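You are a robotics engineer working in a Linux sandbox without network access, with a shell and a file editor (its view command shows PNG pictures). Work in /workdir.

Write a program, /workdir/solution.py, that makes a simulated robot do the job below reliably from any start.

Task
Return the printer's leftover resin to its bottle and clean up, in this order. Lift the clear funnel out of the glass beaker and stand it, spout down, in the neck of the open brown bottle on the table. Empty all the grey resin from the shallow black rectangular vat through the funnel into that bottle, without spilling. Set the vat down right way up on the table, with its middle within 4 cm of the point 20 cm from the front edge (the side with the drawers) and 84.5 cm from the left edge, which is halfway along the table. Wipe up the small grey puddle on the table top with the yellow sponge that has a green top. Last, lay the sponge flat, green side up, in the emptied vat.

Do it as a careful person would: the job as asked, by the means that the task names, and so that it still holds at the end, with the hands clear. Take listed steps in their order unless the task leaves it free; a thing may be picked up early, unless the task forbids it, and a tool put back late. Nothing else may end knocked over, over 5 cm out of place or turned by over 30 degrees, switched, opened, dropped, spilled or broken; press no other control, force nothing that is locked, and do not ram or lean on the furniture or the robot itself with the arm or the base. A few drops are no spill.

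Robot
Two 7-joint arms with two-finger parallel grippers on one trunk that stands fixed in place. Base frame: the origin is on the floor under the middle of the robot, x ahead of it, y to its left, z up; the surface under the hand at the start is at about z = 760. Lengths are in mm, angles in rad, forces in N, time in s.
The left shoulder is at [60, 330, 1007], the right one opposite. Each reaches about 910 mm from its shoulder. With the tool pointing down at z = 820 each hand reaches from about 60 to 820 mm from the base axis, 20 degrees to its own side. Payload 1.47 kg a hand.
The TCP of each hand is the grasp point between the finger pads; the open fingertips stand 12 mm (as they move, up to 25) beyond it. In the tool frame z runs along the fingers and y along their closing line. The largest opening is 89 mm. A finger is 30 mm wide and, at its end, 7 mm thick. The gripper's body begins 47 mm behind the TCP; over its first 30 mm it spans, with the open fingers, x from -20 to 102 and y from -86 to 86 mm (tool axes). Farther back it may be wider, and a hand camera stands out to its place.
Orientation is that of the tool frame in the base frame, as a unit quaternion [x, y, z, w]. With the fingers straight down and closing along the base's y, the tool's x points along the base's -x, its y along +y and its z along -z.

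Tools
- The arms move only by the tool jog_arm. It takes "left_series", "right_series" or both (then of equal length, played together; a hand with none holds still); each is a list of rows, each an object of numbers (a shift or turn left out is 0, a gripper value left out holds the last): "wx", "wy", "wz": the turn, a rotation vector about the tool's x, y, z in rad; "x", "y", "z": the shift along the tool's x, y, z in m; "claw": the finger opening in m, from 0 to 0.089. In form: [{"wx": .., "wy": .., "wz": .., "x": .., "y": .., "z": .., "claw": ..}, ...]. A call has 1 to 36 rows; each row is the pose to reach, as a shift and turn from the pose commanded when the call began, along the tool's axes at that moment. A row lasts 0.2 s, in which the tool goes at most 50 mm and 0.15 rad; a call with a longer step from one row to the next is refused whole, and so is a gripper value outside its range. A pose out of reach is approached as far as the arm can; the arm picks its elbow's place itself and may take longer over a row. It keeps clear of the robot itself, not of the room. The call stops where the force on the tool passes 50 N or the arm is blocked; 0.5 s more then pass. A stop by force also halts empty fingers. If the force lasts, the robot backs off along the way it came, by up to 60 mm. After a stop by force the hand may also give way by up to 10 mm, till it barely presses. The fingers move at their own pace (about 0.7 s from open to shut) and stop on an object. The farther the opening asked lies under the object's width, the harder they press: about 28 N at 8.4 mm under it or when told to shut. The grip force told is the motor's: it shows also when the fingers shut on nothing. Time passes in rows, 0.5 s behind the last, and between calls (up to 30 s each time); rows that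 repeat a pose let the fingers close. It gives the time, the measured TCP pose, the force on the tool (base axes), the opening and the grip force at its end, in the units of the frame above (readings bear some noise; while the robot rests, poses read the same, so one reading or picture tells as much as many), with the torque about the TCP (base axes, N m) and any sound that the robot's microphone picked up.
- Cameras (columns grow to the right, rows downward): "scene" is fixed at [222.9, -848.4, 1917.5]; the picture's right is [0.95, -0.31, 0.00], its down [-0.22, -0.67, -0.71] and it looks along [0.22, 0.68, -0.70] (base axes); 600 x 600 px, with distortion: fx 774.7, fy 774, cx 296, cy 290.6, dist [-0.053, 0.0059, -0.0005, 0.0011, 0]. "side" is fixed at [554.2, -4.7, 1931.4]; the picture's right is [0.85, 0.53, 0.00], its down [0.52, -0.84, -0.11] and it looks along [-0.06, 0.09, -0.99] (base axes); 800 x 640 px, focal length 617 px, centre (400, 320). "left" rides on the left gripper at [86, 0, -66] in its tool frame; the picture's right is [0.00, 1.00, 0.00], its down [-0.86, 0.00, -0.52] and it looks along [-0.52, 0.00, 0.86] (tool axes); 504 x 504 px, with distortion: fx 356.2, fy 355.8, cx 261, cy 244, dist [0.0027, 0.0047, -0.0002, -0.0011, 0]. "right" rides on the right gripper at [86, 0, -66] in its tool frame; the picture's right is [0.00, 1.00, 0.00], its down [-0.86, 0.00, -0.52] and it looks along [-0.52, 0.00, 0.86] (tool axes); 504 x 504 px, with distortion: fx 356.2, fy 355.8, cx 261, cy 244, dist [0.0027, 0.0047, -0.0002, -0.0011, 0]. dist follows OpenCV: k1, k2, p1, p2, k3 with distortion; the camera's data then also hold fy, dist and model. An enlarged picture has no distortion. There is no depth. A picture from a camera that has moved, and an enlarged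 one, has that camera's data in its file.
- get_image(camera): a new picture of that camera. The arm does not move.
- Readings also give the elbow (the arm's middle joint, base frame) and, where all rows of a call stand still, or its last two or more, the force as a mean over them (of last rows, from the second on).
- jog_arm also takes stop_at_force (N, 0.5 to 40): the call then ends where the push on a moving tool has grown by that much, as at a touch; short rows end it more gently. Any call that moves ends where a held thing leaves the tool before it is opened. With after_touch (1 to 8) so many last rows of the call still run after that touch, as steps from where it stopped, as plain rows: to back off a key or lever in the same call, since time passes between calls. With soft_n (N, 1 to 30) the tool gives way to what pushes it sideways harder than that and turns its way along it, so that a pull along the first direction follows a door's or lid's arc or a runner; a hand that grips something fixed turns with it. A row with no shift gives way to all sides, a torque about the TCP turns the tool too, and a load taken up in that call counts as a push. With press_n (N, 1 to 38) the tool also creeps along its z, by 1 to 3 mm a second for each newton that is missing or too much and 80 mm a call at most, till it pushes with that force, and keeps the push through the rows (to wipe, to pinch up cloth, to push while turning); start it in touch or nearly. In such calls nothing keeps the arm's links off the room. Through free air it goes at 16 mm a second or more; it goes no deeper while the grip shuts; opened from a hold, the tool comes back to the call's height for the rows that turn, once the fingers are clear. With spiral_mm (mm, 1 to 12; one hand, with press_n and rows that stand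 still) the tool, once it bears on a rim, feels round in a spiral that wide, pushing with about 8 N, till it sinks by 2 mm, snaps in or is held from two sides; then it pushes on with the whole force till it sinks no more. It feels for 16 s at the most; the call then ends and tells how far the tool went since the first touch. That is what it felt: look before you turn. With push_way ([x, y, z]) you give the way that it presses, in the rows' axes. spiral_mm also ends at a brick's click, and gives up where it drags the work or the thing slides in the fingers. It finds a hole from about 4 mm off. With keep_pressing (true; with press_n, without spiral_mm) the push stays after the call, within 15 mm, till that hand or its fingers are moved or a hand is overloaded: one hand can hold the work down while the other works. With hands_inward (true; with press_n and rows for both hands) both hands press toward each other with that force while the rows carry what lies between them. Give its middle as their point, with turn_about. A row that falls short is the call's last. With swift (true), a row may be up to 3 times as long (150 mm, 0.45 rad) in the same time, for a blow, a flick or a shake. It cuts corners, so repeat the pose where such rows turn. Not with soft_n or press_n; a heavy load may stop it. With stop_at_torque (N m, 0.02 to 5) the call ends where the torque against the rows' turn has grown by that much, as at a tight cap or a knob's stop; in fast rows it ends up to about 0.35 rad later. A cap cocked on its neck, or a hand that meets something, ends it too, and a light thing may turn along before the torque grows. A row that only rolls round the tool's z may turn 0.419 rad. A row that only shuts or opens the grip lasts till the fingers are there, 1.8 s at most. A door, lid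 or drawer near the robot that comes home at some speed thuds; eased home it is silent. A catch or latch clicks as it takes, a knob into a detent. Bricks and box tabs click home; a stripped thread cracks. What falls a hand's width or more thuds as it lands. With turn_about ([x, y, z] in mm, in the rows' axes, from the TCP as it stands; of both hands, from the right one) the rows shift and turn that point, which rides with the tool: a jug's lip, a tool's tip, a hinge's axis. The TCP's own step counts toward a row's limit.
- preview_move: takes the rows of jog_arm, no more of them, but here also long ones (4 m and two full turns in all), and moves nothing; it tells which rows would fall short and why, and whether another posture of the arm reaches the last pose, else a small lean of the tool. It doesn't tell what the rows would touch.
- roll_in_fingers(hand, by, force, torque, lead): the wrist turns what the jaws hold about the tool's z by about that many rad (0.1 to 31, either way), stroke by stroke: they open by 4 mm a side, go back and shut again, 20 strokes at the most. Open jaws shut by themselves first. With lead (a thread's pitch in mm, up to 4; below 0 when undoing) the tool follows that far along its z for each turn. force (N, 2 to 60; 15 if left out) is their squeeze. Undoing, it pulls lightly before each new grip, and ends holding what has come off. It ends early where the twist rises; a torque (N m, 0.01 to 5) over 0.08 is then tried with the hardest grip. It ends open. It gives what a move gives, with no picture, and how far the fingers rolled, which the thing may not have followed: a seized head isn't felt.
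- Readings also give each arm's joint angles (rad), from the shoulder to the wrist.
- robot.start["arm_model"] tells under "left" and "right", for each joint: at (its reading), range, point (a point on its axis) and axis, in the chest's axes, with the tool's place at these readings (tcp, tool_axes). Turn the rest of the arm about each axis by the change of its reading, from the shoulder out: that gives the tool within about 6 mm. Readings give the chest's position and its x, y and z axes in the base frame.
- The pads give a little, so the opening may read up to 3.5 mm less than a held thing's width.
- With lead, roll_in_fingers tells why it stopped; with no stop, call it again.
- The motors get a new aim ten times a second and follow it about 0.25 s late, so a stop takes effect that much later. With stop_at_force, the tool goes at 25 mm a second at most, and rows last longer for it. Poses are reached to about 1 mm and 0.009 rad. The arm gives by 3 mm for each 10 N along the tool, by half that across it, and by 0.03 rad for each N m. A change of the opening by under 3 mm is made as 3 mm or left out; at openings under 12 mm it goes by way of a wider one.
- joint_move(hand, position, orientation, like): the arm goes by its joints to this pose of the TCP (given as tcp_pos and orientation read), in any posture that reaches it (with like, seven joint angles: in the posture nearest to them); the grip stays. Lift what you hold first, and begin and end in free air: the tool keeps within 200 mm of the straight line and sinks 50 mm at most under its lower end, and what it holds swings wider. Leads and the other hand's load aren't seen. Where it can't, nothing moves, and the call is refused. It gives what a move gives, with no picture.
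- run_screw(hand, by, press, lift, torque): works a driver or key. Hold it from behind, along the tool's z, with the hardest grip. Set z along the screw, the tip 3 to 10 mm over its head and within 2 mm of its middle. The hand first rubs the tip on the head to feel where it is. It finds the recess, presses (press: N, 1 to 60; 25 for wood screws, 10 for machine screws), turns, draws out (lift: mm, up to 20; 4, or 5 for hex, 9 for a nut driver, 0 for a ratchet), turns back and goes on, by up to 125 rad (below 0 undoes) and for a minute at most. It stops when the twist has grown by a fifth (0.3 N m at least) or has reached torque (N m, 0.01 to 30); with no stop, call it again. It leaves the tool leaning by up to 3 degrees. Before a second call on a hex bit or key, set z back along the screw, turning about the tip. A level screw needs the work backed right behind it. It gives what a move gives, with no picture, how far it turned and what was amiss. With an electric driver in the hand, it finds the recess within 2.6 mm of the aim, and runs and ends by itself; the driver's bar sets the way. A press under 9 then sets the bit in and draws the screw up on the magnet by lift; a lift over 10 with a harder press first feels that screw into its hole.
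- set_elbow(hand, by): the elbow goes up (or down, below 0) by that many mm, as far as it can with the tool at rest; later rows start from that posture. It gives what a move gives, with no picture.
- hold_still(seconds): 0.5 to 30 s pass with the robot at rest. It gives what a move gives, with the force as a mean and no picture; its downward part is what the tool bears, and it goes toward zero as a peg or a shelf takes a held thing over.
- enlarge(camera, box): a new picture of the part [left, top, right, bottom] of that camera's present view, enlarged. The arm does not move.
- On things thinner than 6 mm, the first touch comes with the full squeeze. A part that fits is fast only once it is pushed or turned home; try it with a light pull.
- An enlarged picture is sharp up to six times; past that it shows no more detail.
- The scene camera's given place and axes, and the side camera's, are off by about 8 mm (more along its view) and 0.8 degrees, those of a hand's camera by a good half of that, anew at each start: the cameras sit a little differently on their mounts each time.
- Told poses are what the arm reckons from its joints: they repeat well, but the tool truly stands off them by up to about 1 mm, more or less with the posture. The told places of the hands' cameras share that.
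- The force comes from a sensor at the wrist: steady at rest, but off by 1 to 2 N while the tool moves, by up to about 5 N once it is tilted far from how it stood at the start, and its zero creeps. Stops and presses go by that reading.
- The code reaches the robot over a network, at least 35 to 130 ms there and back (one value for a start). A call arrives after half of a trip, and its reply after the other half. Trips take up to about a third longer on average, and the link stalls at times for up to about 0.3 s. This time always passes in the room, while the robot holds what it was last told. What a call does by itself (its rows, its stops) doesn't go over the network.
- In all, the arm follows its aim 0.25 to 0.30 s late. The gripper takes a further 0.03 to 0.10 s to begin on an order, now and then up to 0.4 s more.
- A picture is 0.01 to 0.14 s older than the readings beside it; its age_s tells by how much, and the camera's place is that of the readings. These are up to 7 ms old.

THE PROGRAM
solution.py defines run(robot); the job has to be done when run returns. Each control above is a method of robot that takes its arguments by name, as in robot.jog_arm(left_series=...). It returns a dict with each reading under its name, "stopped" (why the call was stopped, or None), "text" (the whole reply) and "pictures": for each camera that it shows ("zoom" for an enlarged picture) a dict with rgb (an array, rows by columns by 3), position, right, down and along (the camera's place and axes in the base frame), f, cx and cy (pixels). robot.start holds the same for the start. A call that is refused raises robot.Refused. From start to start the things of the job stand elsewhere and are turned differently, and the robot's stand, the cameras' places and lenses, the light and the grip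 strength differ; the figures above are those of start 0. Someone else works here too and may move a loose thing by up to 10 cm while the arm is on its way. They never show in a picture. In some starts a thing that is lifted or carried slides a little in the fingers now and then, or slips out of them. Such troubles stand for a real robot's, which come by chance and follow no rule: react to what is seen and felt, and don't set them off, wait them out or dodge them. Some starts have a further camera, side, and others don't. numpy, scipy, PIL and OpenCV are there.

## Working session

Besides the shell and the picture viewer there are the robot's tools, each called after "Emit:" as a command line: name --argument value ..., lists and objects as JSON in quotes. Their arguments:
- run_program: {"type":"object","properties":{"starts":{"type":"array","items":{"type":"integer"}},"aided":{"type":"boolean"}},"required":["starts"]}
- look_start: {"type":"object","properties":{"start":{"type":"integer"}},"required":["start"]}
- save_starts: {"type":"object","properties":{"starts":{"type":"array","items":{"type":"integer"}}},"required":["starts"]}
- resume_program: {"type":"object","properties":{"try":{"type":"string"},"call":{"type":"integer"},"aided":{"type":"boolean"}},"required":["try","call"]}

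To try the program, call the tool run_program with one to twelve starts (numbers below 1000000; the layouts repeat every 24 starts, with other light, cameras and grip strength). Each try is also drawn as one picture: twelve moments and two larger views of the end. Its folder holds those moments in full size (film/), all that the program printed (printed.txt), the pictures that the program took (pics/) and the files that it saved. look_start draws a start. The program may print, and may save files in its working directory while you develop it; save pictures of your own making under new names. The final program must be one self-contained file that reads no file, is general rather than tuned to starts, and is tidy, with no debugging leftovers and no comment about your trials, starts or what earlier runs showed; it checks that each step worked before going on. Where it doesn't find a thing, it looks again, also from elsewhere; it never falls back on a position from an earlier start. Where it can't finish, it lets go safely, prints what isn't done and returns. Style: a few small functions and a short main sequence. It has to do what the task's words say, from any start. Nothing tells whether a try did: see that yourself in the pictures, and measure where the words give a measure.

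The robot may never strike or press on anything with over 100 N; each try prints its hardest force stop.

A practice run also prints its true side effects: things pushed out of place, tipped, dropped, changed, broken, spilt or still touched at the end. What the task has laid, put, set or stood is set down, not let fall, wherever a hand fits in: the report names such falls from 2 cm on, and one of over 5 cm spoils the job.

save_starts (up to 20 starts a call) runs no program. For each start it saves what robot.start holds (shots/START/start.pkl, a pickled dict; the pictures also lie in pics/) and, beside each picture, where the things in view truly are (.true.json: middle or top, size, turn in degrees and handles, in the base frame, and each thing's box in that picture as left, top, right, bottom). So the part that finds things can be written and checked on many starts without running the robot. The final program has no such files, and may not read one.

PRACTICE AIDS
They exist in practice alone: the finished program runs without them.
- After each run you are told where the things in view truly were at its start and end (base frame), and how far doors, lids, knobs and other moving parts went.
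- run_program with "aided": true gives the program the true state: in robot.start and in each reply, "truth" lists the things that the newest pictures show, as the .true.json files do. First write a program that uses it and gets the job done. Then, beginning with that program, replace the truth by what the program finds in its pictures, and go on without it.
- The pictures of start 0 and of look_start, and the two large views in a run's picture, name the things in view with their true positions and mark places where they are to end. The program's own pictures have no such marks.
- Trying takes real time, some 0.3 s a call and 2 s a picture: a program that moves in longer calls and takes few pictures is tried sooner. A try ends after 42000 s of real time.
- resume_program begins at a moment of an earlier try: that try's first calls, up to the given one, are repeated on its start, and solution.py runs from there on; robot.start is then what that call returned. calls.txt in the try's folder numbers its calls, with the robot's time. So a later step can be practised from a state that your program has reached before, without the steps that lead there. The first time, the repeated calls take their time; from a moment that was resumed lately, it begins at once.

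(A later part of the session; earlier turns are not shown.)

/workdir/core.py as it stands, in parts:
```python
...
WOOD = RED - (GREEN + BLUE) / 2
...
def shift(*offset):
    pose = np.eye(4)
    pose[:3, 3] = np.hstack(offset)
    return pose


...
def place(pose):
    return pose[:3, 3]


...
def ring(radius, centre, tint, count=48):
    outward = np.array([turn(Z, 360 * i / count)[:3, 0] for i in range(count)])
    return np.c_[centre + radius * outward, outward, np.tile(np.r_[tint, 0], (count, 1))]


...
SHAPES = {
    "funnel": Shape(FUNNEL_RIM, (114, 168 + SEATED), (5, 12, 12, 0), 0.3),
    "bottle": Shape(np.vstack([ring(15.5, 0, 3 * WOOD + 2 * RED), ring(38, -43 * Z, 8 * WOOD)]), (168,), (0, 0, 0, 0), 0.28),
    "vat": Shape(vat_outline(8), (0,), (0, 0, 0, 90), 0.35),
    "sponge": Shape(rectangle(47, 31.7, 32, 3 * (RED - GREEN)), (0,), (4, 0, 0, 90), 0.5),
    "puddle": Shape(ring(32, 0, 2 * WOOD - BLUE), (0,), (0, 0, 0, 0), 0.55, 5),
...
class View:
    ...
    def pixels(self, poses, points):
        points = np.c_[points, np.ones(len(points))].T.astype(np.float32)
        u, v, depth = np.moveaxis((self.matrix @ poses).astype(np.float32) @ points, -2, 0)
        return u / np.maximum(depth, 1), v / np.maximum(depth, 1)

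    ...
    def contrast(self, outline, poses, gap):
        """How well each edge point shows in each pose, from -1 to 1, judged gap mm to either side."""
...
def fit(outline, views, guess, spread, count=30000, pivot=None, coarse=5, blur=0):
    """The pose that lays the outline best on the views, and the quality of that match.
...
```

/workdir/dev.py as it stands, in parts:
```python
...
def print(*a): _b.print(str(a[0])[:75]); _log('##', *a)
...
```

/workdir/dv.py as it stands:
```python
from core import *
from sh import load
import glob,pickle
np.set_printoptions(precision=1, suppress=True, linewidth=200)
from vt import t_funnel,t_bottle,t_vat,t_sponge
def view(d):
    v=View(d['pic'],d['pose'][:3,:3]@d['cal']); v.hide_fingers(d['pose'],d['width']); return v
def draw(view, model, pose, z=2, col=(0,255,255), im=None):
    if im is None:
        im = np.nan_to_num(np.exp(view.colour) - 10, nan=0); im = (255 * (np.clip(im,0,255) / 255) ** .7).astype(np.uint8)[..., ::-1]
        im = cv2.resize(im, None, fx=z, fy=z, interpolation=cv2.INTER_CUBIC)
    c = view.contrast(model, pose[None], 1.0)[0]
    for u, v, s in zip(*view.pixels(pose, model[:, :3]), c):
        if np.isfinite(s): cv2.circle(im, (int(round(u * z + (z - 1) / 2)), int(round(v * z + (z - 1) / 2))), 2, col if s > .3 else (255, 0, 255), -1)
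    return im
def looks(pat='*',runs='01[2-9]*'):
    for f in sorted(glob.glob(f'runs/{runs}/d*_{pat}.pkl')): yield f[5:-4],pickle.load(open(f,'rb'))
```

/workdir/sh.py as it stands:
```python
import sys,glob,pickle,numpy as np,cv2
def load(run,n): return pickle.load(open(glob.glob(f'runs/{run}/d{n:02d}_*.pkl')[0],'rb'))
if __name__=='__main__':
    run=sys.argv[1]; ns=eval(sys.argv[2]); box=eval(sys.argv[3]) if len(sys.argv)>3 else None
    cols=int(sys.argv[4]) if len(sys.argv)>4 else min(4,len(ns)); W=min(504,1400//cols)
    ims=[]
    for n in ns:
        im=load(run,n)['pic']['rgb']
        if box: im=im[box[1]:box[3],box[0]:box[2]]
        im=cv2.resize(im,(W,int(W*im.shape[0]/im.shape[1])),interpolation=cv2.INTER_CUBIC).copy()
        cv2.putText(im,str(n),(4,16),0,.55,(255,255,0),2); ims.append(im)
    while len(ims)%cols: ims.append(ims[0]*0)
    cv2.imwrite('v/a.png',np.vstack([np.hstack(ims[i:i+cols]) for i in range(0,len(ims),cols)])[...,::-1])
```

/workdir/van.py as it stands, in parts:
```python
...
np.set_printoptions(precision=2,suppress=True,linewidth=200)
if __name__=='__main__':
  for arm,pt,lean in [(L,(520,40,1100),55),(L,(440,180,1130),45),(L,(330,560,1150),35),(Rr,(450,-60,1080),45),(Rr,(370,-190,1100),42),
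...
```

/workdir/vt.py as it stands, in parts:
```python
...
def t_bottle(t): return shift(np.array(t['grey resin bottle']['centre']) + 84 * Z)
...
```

View /workdir/v/a.png

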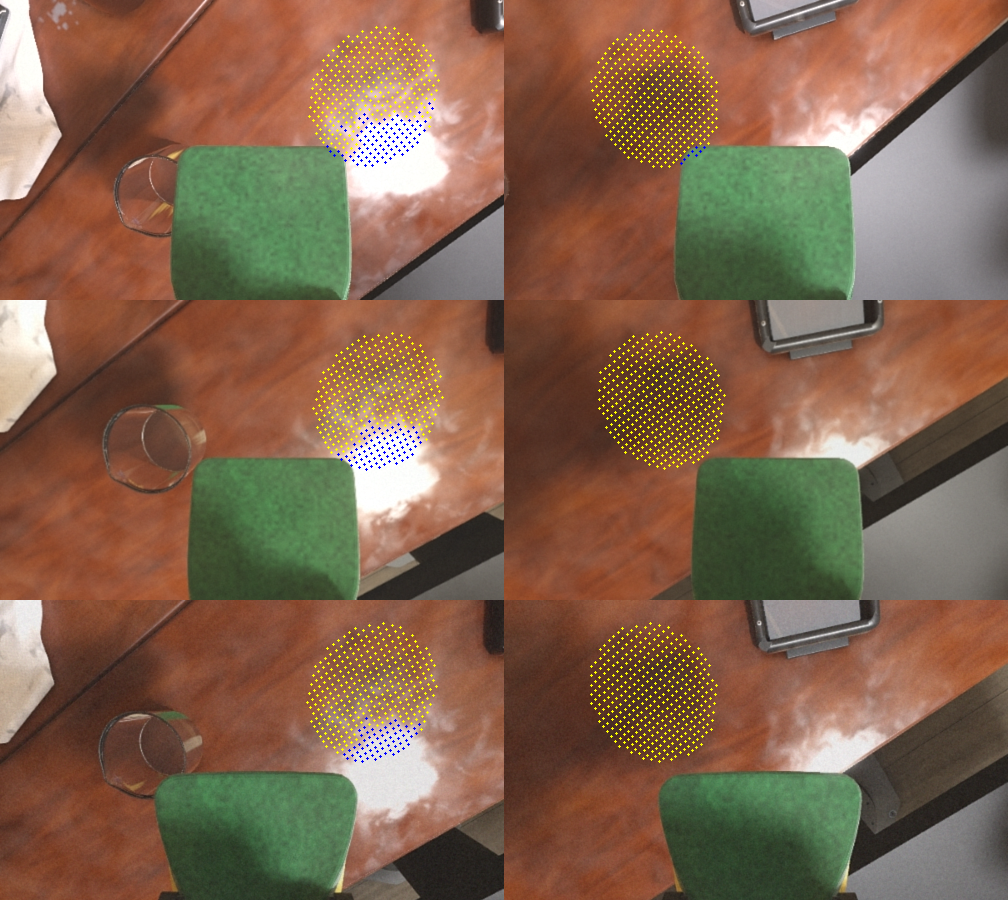

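```bash
cd /workdir && cat > ts.py <<'E'
import sys,time,core
from dv import *
def sets(runs='015*',per=4):
    out=[]
    for r in sorted(glob.glob('runs/'+runs)):
        fs=sorted(glob.glob(r+'/d*_survey.pkl'),key=lambda f:int(f.split('/')[-1][1:].split('_')[0]))
        for i in range(0,min(len(fs),5*per)-4,5): out.append((r[5:]+':%d'%(i//5),fs[i:i+5]))
    return out
def fit2(outline, views, guess, spread, count=30000, pivot=None, coarse=5, blur=0, keep0=40, kids=30):
    random = np.random.default_rng(0)
    spread = np.array(spread, float)
    pivot = guess if pivot is None else pivot
    fine = max(blur, min(norm(view.eye - place(guess)) for view in views) / 300)
    offsets = random.uniform(-1, 1, (count, 6)) * spread
    offsets[:1000] *= 0.1
    for gap,keep in zip(np.geomspace(max(coarse, fine), fine, 10),[max(40,keep0>>k) for k in range(0,20,2)]):
        poses = np.tile(np.eye(4), (len(offsets), 1, 1))
        poses[:, :3, 3] = offsets[:, :3]
        poses[:, :3, :3] = Rotation.from_rotvec(offsets[:, 3:], degrees=True).as_matrix()
        poses = pivot @ poses @ inv(pivot) @ guess
        scores = np.concatenate([sum(np.nansum(view.contrast(outline, batch, gap), axis=1) for view in views)
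                                 for batch in np.array_split(poses, len(poses) // 4000 + 1)])
        top = np.argsort(-scores)[:keep]
        tries = offsets[top].repeat(kids, 0)
        tries += (0.4 if keep==40 else .8) * np.minimum(gap, spread) * random.normal(size=tries.shape)
        offsets = np.r_[offsets[top], np.clip(tries, -spread, spread)]
    seen = np.hstack([view.contrast(outline, poses[top[:1]], 1.5 * fine) for view in views])
    return poses[top[0]], np.nansum(seen) / max(np.isfinite(seen).sum(), 40)
TF=dict(funnel=t_funnel,bottle=t_bottle,vat=t_vat,sponge=t_sponge)
def data(fs):
    ds=[pickle.load(open(f,'rb')) for f in fs]; T={}
    for d in ds: T.update(d['truth'])
    return [view(d) for d in ds],T
if __name__=='__main__':
    for tag,fs in sets():
        views,T=data(fs); o=tag
        for name in ('bottle','vat'):
            try: t=TF[name](T)
            except KeyError: o+=' | %s -'%name; continue
            if name=='bottle' and 'funnel' in T and T['funnel']['centre'][2]>900: continue
            sh=SHAPES[name]
            P,q=fit(sh.outline,views,t,(10,10,0,0,0,4),3000)
            o+=' | %s q%.2f '%(name,q)+' '.join('%3d/%3d'%(np.nansum(c),np.isfinite(c).sum()) for c in [v.contrast(sh.outline,P[None],5) for v in views])
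            G=shift(550,50,t[2,3]); t0=time.time()
            P2,q2=fit(sh.outline,views,G,(350,400,*sh.freedom),50000+800*sh.freedom[3])
            if norm(place(P2)-place(P))>15: o+=' MISS %d q%.2f'%(sum(np.nansum(v.contrast(sh.outline,P2[None],5)) for v in views),q2)
        print(o,flush=True)
E
timeout 560 python ts.py
```

```text
015_start26:0 | bottle q0.37  72/ 96  45/ 77   0/  0  20/ 96   0/  0 | vat q0.47  39/ 50  39/ 46   0/  0   9/ 40  45/ 96
015_start26:1 | vat q0.52  10/ 21   2/  4   0/  0  15/ 34  73/ 96 MISS 105 q0.25
015_start26:2 | vat q0.64  26/ 52  77/ 96   0/  0  73/ 96  85/ 96
015_start27:0 | bottle q0.44  80/ 96  76/ 96   0/  0  45/ 96  -8/ 28 | vat q0.59  21/ 31  12/ 15   0/  0  10/ 15  72/ 96
015_start28:0 | bottle q0.32  64/ 96   2/ 28   0/  0  33/ 96   0/  0 | vat q0.66  53/ 66  38/ 51   0/  0  26/ 28  73/ 96
015_start30:0 | bottle q0.38  76/ 96  46/ 77   0/  0  36/ 96   0/  0 | vat q0.48  31/ 63  27/ 50   0/  0  11/ 32  73/ 96
015_start30:1 | vat q0.55  12/ 23   2/  4   0/  0  18/ 37  77/ 96
015_start30:2 | vat q0.47  29/ 42  54/ 96   0/  0  70/ 96  76/ 96
015_start30:3 | vat q0.51  62/ 65  76/ 90   0/  0  36/ 61  28/ 96
015_start34:0 | bottle q0.62  75/ 96   0/  0   0/  0  71/ 96   0/  0 | vat q0.49  32/ 47  21/ 26   0/  0   0/  1  54/ 96
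015_start37:0 | bottle q0.66  68/ 96   0/  0   0/  0   0/  0   0/  0 MISS 89 q0.23 | vat q0.60  13/ 23   0/  1   0/  0   0/  2  67/ 96 MISS 97 q0.22
015_start37:1 | bottle q0.49  48/ 96   0/  0   0/  0   0/  0   8/ 19 MISS 79 q0.15 | vat q0.71   0/  0   0/  0   0/  0   0/  0  52/ 68 MISS 105 q0.21
015_start37:2 | bottle q0.67  71/ 96   0/  0   0/  0  20/ 25   0/  0 | vat q0.54  31/ 53  42/ 50   0/  0   8/ 12  68/ 96
015_start38:0 | bottle q0.55  75/ 96   0/  0   0/  0  68/ 96   0/  0 | vat q0.64  29/ 41  20/ 23   0/  0   8/  9  72/ 96
015_start41:0 | bottle q0.50  71/ 96   9/ 28   0/  0  67/ 96   1/  4 | vat q0.57  32/ 49  28/ 32   0/  0  10/ 23  69/ 96
015_start41:1 | vat q0.62  10/ 11   0/  0   0/  0  12/ 18  71/ 96 MISS 108 q0.22
015_start41:2 | vat q0.62  32/ 37  66/ 84   0/  0  48/ 70  63/ 96
015_start41:3 | vat q0.59  56/ 63  48/ 56   0/  0  19/ 41  74/ 96
015_start47:0 | bottle q0.25  58/ 96  -7/ 25   0/  0   9/ 96   0/  0 MISS 102 q0.20 | vat q0.57  49/ 73  35/ 60   0/  0  19/ 35  75/ 96
015_start47:1 | bottle q0.29  49/ 96 -10/ 14   0/  0  26/ 96   0/  0 | vat q0.66  29/ 43   0/  0   0/  0   1/  2  73/ 96
015_start47:2 | vat q0.52  37/ 46  69/ 96   0/  0  70/ 92  71/ 96
015_start47:3 | vat q0.60  57/ 60  70/ 81   0/  0  25/ 56  76/ 96
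015_start8:0 | bottle q0.46  80/ 96  54/ 76   0/  0  58/ 96   0/ 18 | vat q0.64  39/ 44  15/ 18   0/  0   1/ 16  69/ 96
```

```bash
cd /workdir && cat > ts2.py <<'E'
from ts import *
def fit3(outline, views, guess, spread, count=30000, pivot=None, coarse=5, blur=0, avoid=None, bias=.25):
    random = np.random.default_rng(0)
    spread = np.array(spread, float)
    pivot = guess if pivot is None else pivot
    fine = max(blur, min(norm(view.eye - place(guess)) for view in views) / 300)
    offsets = random.uniform(-1, 1, (count, 6)) * spread
    offsets[:1000] *= 0.1
    for gap in np.geomspace(max(coarse, fine), fine, 10):
        poses = np.tile(np.eye(4), (len(offsets), 1, 1))
        poses[:, :3, 3] = offsets[:, :3]
        poses[:, :3, :3] = Rotation.from_rotvec(offsets[:, 3:], degrees=True).as_matrix()
        poses = pivot @ poses @ inv(pivot) @ guess
        scores = np.concatenate([sum(np.nansum(view.contrast(outline, batch, gap) - bias, axis=1).clip(0) for view in views)
                                 for batch in np.array_split(poses, len(poses) // 4000 + 1)])
        if avoid is not None: scores[norm(poses[:,:2,3]-avoid[:2],axis=1)<70]=-1
        top = np.argsort(-scores)[:40]
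        tries = offsets[top].repeat(30, 0) + 0.4 * np.minimum(gap, spread) * random.normal(size=(1200, 6))
        offsets = np.r_[offsets[top], np.clip(tries, -spread, spread)]
    seen = [view.contrast(outline, poses[top[:1]], 1.5 * fine) for view in views]
    return poses[top[0]], max(np.nansum(s)/max(np.isfinite(s).sum(),len(outline)/3,40) for s in seen), np.nansum(seen) / max(np.isfinite(seen).sum(), 40)
if __name__=='__main__':
    S=sets(per=2)[int(sys.argv[1])::2]
    for tag,fs in S:
        views,T=data(fs); o=tag[4:]
        for name in ('funnel','bottle','vat','sponge'):
            try: t=TF[name](T)
            except KeyError: o+=' | %s -'%name; continue
            if name=='bottle' and 'funnel' in T and T['funnel']['centre'][2]>900: continue
            sh=SHAPES[name]; G=shift(550,50,t[2,3])
            P,q,qq=fit3(sh.outline,views,G,(350,400,*sh.freedom),40000+700*sh.freedom[3])
            F,f,ff=fit3(sh.outline,views,G,(350,400,*sh.freedom),40000+700*sh.freedom[3],avoid=place(t))
            o+=' | %s e%3.0f q%.2f/%.2f F%.2f/%.2f'%(name[:3],norm(place(P)-place(t)),q,qq,f,ff)
        print(o,flush=True)
E
(OMP_NUM_THREADS=1 timeout 570 python ts2.py 0 > o0.txt &  OMP_NUM_THREADS=1 timeout 570 python ts2.py 1 > o1.txt; wait); sort o0.txt o1.txt
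```

```text
start26:0 | fun e  2 q0.93/0.43 F0.17/0.03 | bot e  1 q0.56/0.36 F0.49/0.11 | vat e 11 q0.60/0.47 F0.36/0.20 | spo e  8 q0.89/0.70 F0.45/0.45
start26:1 | fun e  2 q0.85/0.39 F0.45/0.21 | vat e  8 q0.68/0.53 F0.42/0.24 | spo e  8 q0.91/0.70 F0.26/0.26
start27:0 | fun e  4 q0.81/0.49 F0.30/0.00 | bot e  3 q0.70/0.44 F0.41/0.16 | vat e  5 q0.64/0.59 F0.40/0.19 | spo e  3 q0.90/0.82 F0.30/0.09
start28:0 | fun e  3 q0.73/0.63 F0.43/0.14 | bot e  2 q0.56/0.29 F0.42/0.22 | vat e  6 q0.71/0.65 F0.43/0.31 | spo e  5 q0.92/0.88 F0.37/0.26
start30:0 | fun e  5 q0.86/0.68 F0.11/0.01 | bot e  5 q0.54/0.35 F0.49/0.25 | vat e 15 q0.68/0.51 F0.43/0.43 | spo e  5 q0.89/0.87 F0.47/0.47
start30:1 | fun e  3 q0.85/0.42 F0.35/0.35 | vat e  4 q0.69/0.57 F0.40/0.32 | spo e  5 q0.89/0.85 F0.35/0.20
start34:0 | fun e  5 q0.75/0.62 F0.17/0.05 | bot e  1 q0.63/0.59 F0.51/0.13 | vat e  8 q0.45/0.48 F0.39/0.16 | spo e  4 q0.86/0.80 F0.37/0.33
start37:0 | fun e  2 q0.82/0.66 F0.24/0.07 | bot e  1 q0.60/0.58 F0.35/0.22 | vat e  1 q0.65/0.59 F0.35/0.22 | spo e  5 q0.92/0.83 F0.43/0.24
start37:1 | fun e  3 q0.81/0.72 F0.30/0.30 | bot e  5 q0.47/0.43 F0.40/0.11 | vat e  2 q0.70/0.70 F0.28/0.26 | spo e  5 q0.92/0.86 F0.22/0.27
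start38:0 | fun e  2 q0.85/0.67 F0.23/0.01 | bot e  4 q0.52/0.52 F0.39/0.05 | vat e  5 q0.64/0.63 F0.24/0.42 | spo e  1 q0.89/0.85 F0.32/0.15
start41:0 | fun e  1 q0.81/0.70 F0.16/0.06 | bot e  2 q0.57/0.49 F0.47/0.09 | vat e  4 q0.63/0.57 F0.22/0.20 | spo e  2 q0.89/0.87 F0.26/0.19
start41:1 | fun e106 q0.22/0.04 F0.22/0.04 | vat e  3 q0.67/0.63 F0.29/0.17 | spo e  2 q0.89/0.86 F0.36/0.22
start47:0 | fun e  7 q0.95/0.48 F0.38/0.04 | bot e  5 q0.51/0.22 F0.51/0.14 | vat e  4 q0.73/0.56 F0.38/0.38 | spo e  6 q0.84/0.78 F0.37/0.26
start47:1 | fun e  5 q0.84/0.42 F0.28/0.04 | bot e  5 q0.51/0.27 F0.48/0.10 | vat e  4 q0.71/0.66 F0.21/0.05 | spo e  5 q0.81/0.78 F0.36/0.29
start8:0 | fun e  3 q0.86/0.47 F0.21/0.21 | bot e  2 q0.66/0.45 F0.64/0.29 | vat e  3 q0.66/0.65 F0.38/0.38 | spo e  4 q0.85/0.85 F0.37/0.29
```

```bash
cd /workdir && cat > t9.py <<'E'
from ts2 import *
rows=[]
for tag,fs in [s for s in sets(per=1) if s[0].split(':')[0][9:] in ('26','47','8','34')]:
    views,T=data(fs); t=t_bottle(T); sh=SHAPES['bottle']
    F,f,ff=fit3(sh.outline,views,shift(550,50,928),(350,400,0,0,0,0),40000,avoid=place(t))
    k=np.argmax([np.nansum(v.contrast(sh.outline,F[None],2)) for v in views])
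    near=[d for f,d in looks('stand_funnel',tag.split(':')[0])][0]
    row=[]
    for v,P in ((views[0],t),(views[3],t),(view(near),t),(views[k],F)):
        im=draw(v,sh.outline,P); u,w=[int(2*a[0]) for a in v.pixels(P,np.array([[0,0,-30.]]))]
        im=cv2.copyMakeBorder(im,200,200,200,200,0); row.append(im[w+50:w+350,u+50:u+350])
    rows.append(np.hstack(row))
cv2.imwrite('v/a.png',np.vstack(rows))
E
python t9.py
```

```text
(no output)
```

View /workdir/v/a.png

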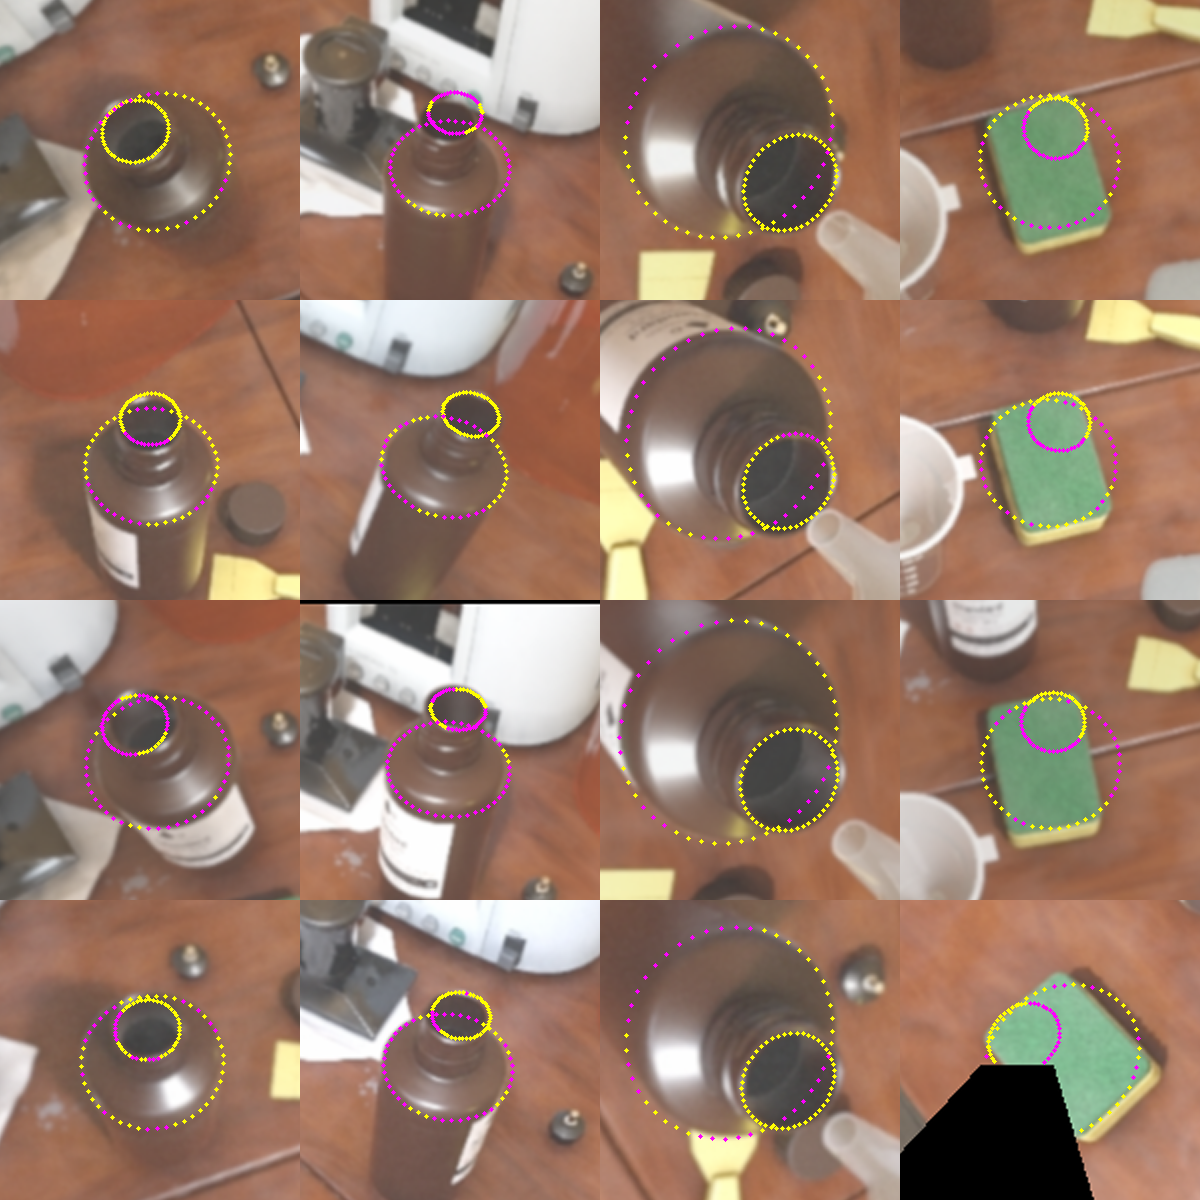

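```bash
cd /workdir && cat > t10.py <<'E'
from ts2 import *
def rg(r,z,tint,facing=0,count=48):
    o=ring(r,z*Z,tint,count); o[:,9]=facing; return o
def model(A,B,base=True,f=-1): return np.vstack([rg(15.5,0,A),rg(38,-43,B,f)]+([rg(38,-167,B,1)] if base else []))
M={'old':SHAPES['bottle'].outline,
 'a':model(3*WOOD+2*RED,5*RED),'b':model(5*RED,5*RED),'c':model(5*RED,6*RED+2*GREEN-3*BLUE),'d':model(4*RED+2*GREEN-2*BLUE,4*RED+2*GREEN-2*BLUE),'e':model(6*RED-BLUE,6*RED-BLUE)}
S=[data(fs) for tag,fs in sets('01[235]*',per=1)][int(sys.argv[1])::2]
N=[d for f,d in looks('stand_funnel') if 'grey resin bottle' in d['truth']][int(sys.argv[1])::2]; NV=[view(d) for d in N]
for k,m in M.items():
    r=[]
    for views,T in S:
        t=t_bottle(T); G=shift(550,50,928)
        P,q,_=fit3(m,views,G,(350,400,0,0,0,0),25000); F,f,_=fit3(m,views,G,(350,400,0,0,0,0),25000,avoid=place(t))
        r.append('%d:%2.0f/%2.0f'%(norm(place(P)-place(t)),100*q,100*f))
    print(k,'S',' '.join(r)); r=[]
    for d,v in zip(N,NV):
        t=t_bottle(d['truth']); P,q,_=fit3(m,[v],t@shift(20,20,0),(130,130,0,0,0,0),10000); F,f,_=fit3(m,[v],t,(130,130,0,0,0,0),10000,avoid=place(t))
        r.append('%.0f:%2.0f/%2.0f'%(norm(place(P)-place(t)),100*q,100*f))
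    print(k,'N',' '.join(r),flush=True)
E
(OMP_NUM_THREADS=1 timeout 570 python t10.py 0 > o0.txt &  OMP_NUM_THREADS=1 timeout 570 python t10.py 1 > o1.txt; wait); paste -d' ' o0.txt o1.txt
```

```text
old S 3:62/39 1:51/42 2:57/35 0:55/43 1:56/50 1:56/42 1:63/51 3:52/39 4:51/51 old S 11:59/31 3:62/41 3:48/42 2:57/50 2:70/40 5:54/49 1:60/35 1:57/47 2:67/64
old N 3:58/23 2:65/59 1:68/37 1:57/42 1:56/40 1:54/22 3:57/20 3:51/42 2:55/20 2:60/43 0:58/33 1:62/37 1:58/17 old N 3:60/13 2:67/47 1:60/40 1:54/17 2:57/20 2:54/18 0:67/33 3:53/42 1:52/22 2:63/25 1:52/38 1:64/39 1:58/21
a S 3:60/39 0:68/39 2:66/37 0:57/28 0:70/40 3:61/35 1:59/37 3:64/34 4:61/40 a S 10:66/33 2:58/37 3:74/39 0:54/38 2:70/40 2:60/39 1:61/33 1:62/37 0:58/37
a N 3:65/19 2:54/19 1:63/30 1:64/33 1:68/13 1:58/17 2:59/19 3:61/37 2:63/15 2:68/33 0:61/31 1:60/27 1:61/17 a N 3:72/16 2:56/23 0:60/25 1:66/ 9 3:57/13 1:52/20 0:62/32 3:66/45 2:56/19 2:64/27 2:57/30 1:59/27 1:62/19
b S 3:64/39 0:73/44 2:71/35 0:61/27 0:73/40 3:63/34 2:65/43 4:70/44 4:66/38 b S 9:73/33 2:68/33 3:80/36 1:69/44 2:73/31 2:60/40 1:64/42 1:71/31 0:59/35
b N 3:68/21 2:58/17 1:68/27 1:69/29 1:71/17 2:62/23 2:65/34 3:65/21 2:66/24 2:71/21 0:65/31 1:64/30 1:66/23 b N 3:76/19 2:60/15 0:65/27 1:70/18 3:59/20 1:56/30 1:67/25 3:70/24 2:57/23 2:68/26 2:62/27 1:62/28 0:67/24
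c S 3:68/43 1:75/47 2:74/39 0:62/27 0:75/39 3:66/35 2:68/43 4:71/43 4:68/37 c S 10:75/35 2:66/33 3:81/37 0:64/44 2:78/31 2:61/40 1:68/42 1:73/31 0:62/26
c N 3:70/23 2:58/20 1:70/31 1:72/30 1:73/24 2:64/25 2:68/34 3:66/23 2:68/25 2:72/23 0:65/30 1:65/32 1:67/23 c N 3:78/20 2:60/13 0:68/30 1:71/15 3:61/20 1:58/31 1:69/29 3:71/25 2:58/25 2:70/30 2:63/29 1:64/30 1:68/24
d S 3:62/38 0:71/41 2:68/35 0:56/39 0:71/35 3:62/30 2:64/41 4:67/38 4:63/50 d S 10:70/32 2:65/31 3:76/35 1:66/42 2:72/34 2:58/36 1:62/39 1:66/27 0:57/23
d N 3:66/20 2:57/16 1:66/23 1:68/26 1:70/23 1:61/21 2:64/31 3:63/31 2:65/21 2:69/20 0:63/24 1:62/21 1:64/20 d N 3:74/18 2:58/27 0:64/22 1:68/19 3:59/18 1:56/28 1:65/21 3:68/29 2:57/22 2:66/26 2:61/21 1:61/22 1:65/21
e S 3:68/42 0:75/47 2:73/39 0:62/26 0:76/39 3:68/32 2:68/43 3:71/43 4:68/38 e S 10:75/35 2:66/37 3:81/42 0:65/44 2:76/39 2:64/40 1:68/42 1:73/31 0:63/32
e N 3:70/24 2:59/18 1:69/32 1:71/31 1:72/25 2:64/25 2:68/34 3:66/22 2:68/26 2:72/23 0:66/31 1:65/34 1:67/24 e N 3:78/20 2:61/29 0:68/31 1:71/19 3:62/19 1:59/32 1:68/32 3:71/25 2:59/25 2:70/28 2:63/30 1:64/32 1:68/26
```

```bash
cd /workdir && python - <<'E'
import re,glob,collections,numpy as np
Q=collections.defaultdict(list)
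for f in glob.glob('runs/01[235]*/log.txt'):
    for l in open(f):
        m=re.match(r'    fit (\w+) (\w+) .* q([\d.]+)',l)
        if m and (m[1]!='survey' or m[2] in('corner','puddle')): Q[m[1],m[2]].append(float(m[3]))
        m=re.match(r'    cal .* q([\d.]+)',l)
for k,v in Q.items(): print(k,len(v),np.sort(v)[:8],np.median(v))
E
grep -h "locate sponge" runs/015_start41/log.txt runs/015_start47/log.txt | grep -o 'q0\.[0-4].' | sort | uniq -c | tr '\n' ' '
grep -h -A1 "stopped in row.*changed" runs/015_start{26,34,38,28,30,37,8}/log.txt | grep changed | awk '{print $1,$3,$4,$5,$6,$7}' | tr '\n' ';' | cut -c1-1500
```

```text
('survey', 'corner') 79 [0.5  0.55 0.56 0.56 0.56 0.56 0.57 0.57] 0.69
('survey', 'puddle') 56 [0.69 0.69 0.69 0.7  0.7  0.73 0.74 0.74] 0.83
('locate', 'funnel') 97 [0.69 0.69 0.69 0.7  0.7  0.7  0.7  0.73] 0.81
('stand_funnel', 'funnel') 39 [0.3  0.45 0.5  0.5  0.5  0.53 0.54 0.6 ] 0.64
('locate', 'bottle') 25 [0.52 0.52 0.53 0.53 0.53 0.54 0.54 0.56] 0.58
('locate', 'vat') 126 [0.42 0.49 0.55 0.56 0.56 0.57 0.57 0.58] 0.69
('vat_slide', 'vat') 166 [0.41 0.45 0.45 0.45 0.52 0.54 0.57 0.58] 0.78
('locate', 'sponge') 424 [0.36 0.37 0.37 0.37 0.37 0.37 0.37 0.37] 0.61
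      1 q0.36       9 q0.37      31 q0.38      30 q0.39      15 q0.40       6 q0.41 l [611 229 987] w5.2 g25.9;l [ 406 -128 808] w8.1;l [443 -36 800] w8.1 g27.7;l [375 125 804] w44.7 g3.2;l [407 -74 804] w44.7 g3.9;l [680 111 983] w5.6 g26.2;l [ 453 -181 798] w8.0;l [426 74 803] w44.8 g3.4;l [426 73 801] w44.8 g3.4;l [ 450 -122 802] w44.8;l [680 113 984] w5.1 g25.9;l [493 -89 798] w8.0 g26.4;l [458 58 808] w45.1 g3.9;l [ 476 -140 810] w45.1;l [647 214 982] w5.2 g26.3;l [492 -38 797] w8.0 g28.2;l [445 113 805] w45.2 g4.1;l [471 -83 807] w45.2 g4.2;l [601 213 984] w5.1 g26.9;l [445 -33 806] w8.2 g27.9;l [ 405 -125 804] w8.2;r [413 103 807] w42.8 g5.6;r [436 -84 809] w42.8 g5.9;r [ 742 -103 984] w5.2;l [484 -85 796] w8.1 g27.5;l [456 61 807] w45.2 g4.6;l [ 476 -136 810] w45.2;l [595 166 986] w4.7 g26.5;l [446 -89 805] w8.1 g27.6;r [410 53 803] w45.2 g6.0;r [ 435 -140 806] w45.2;
```

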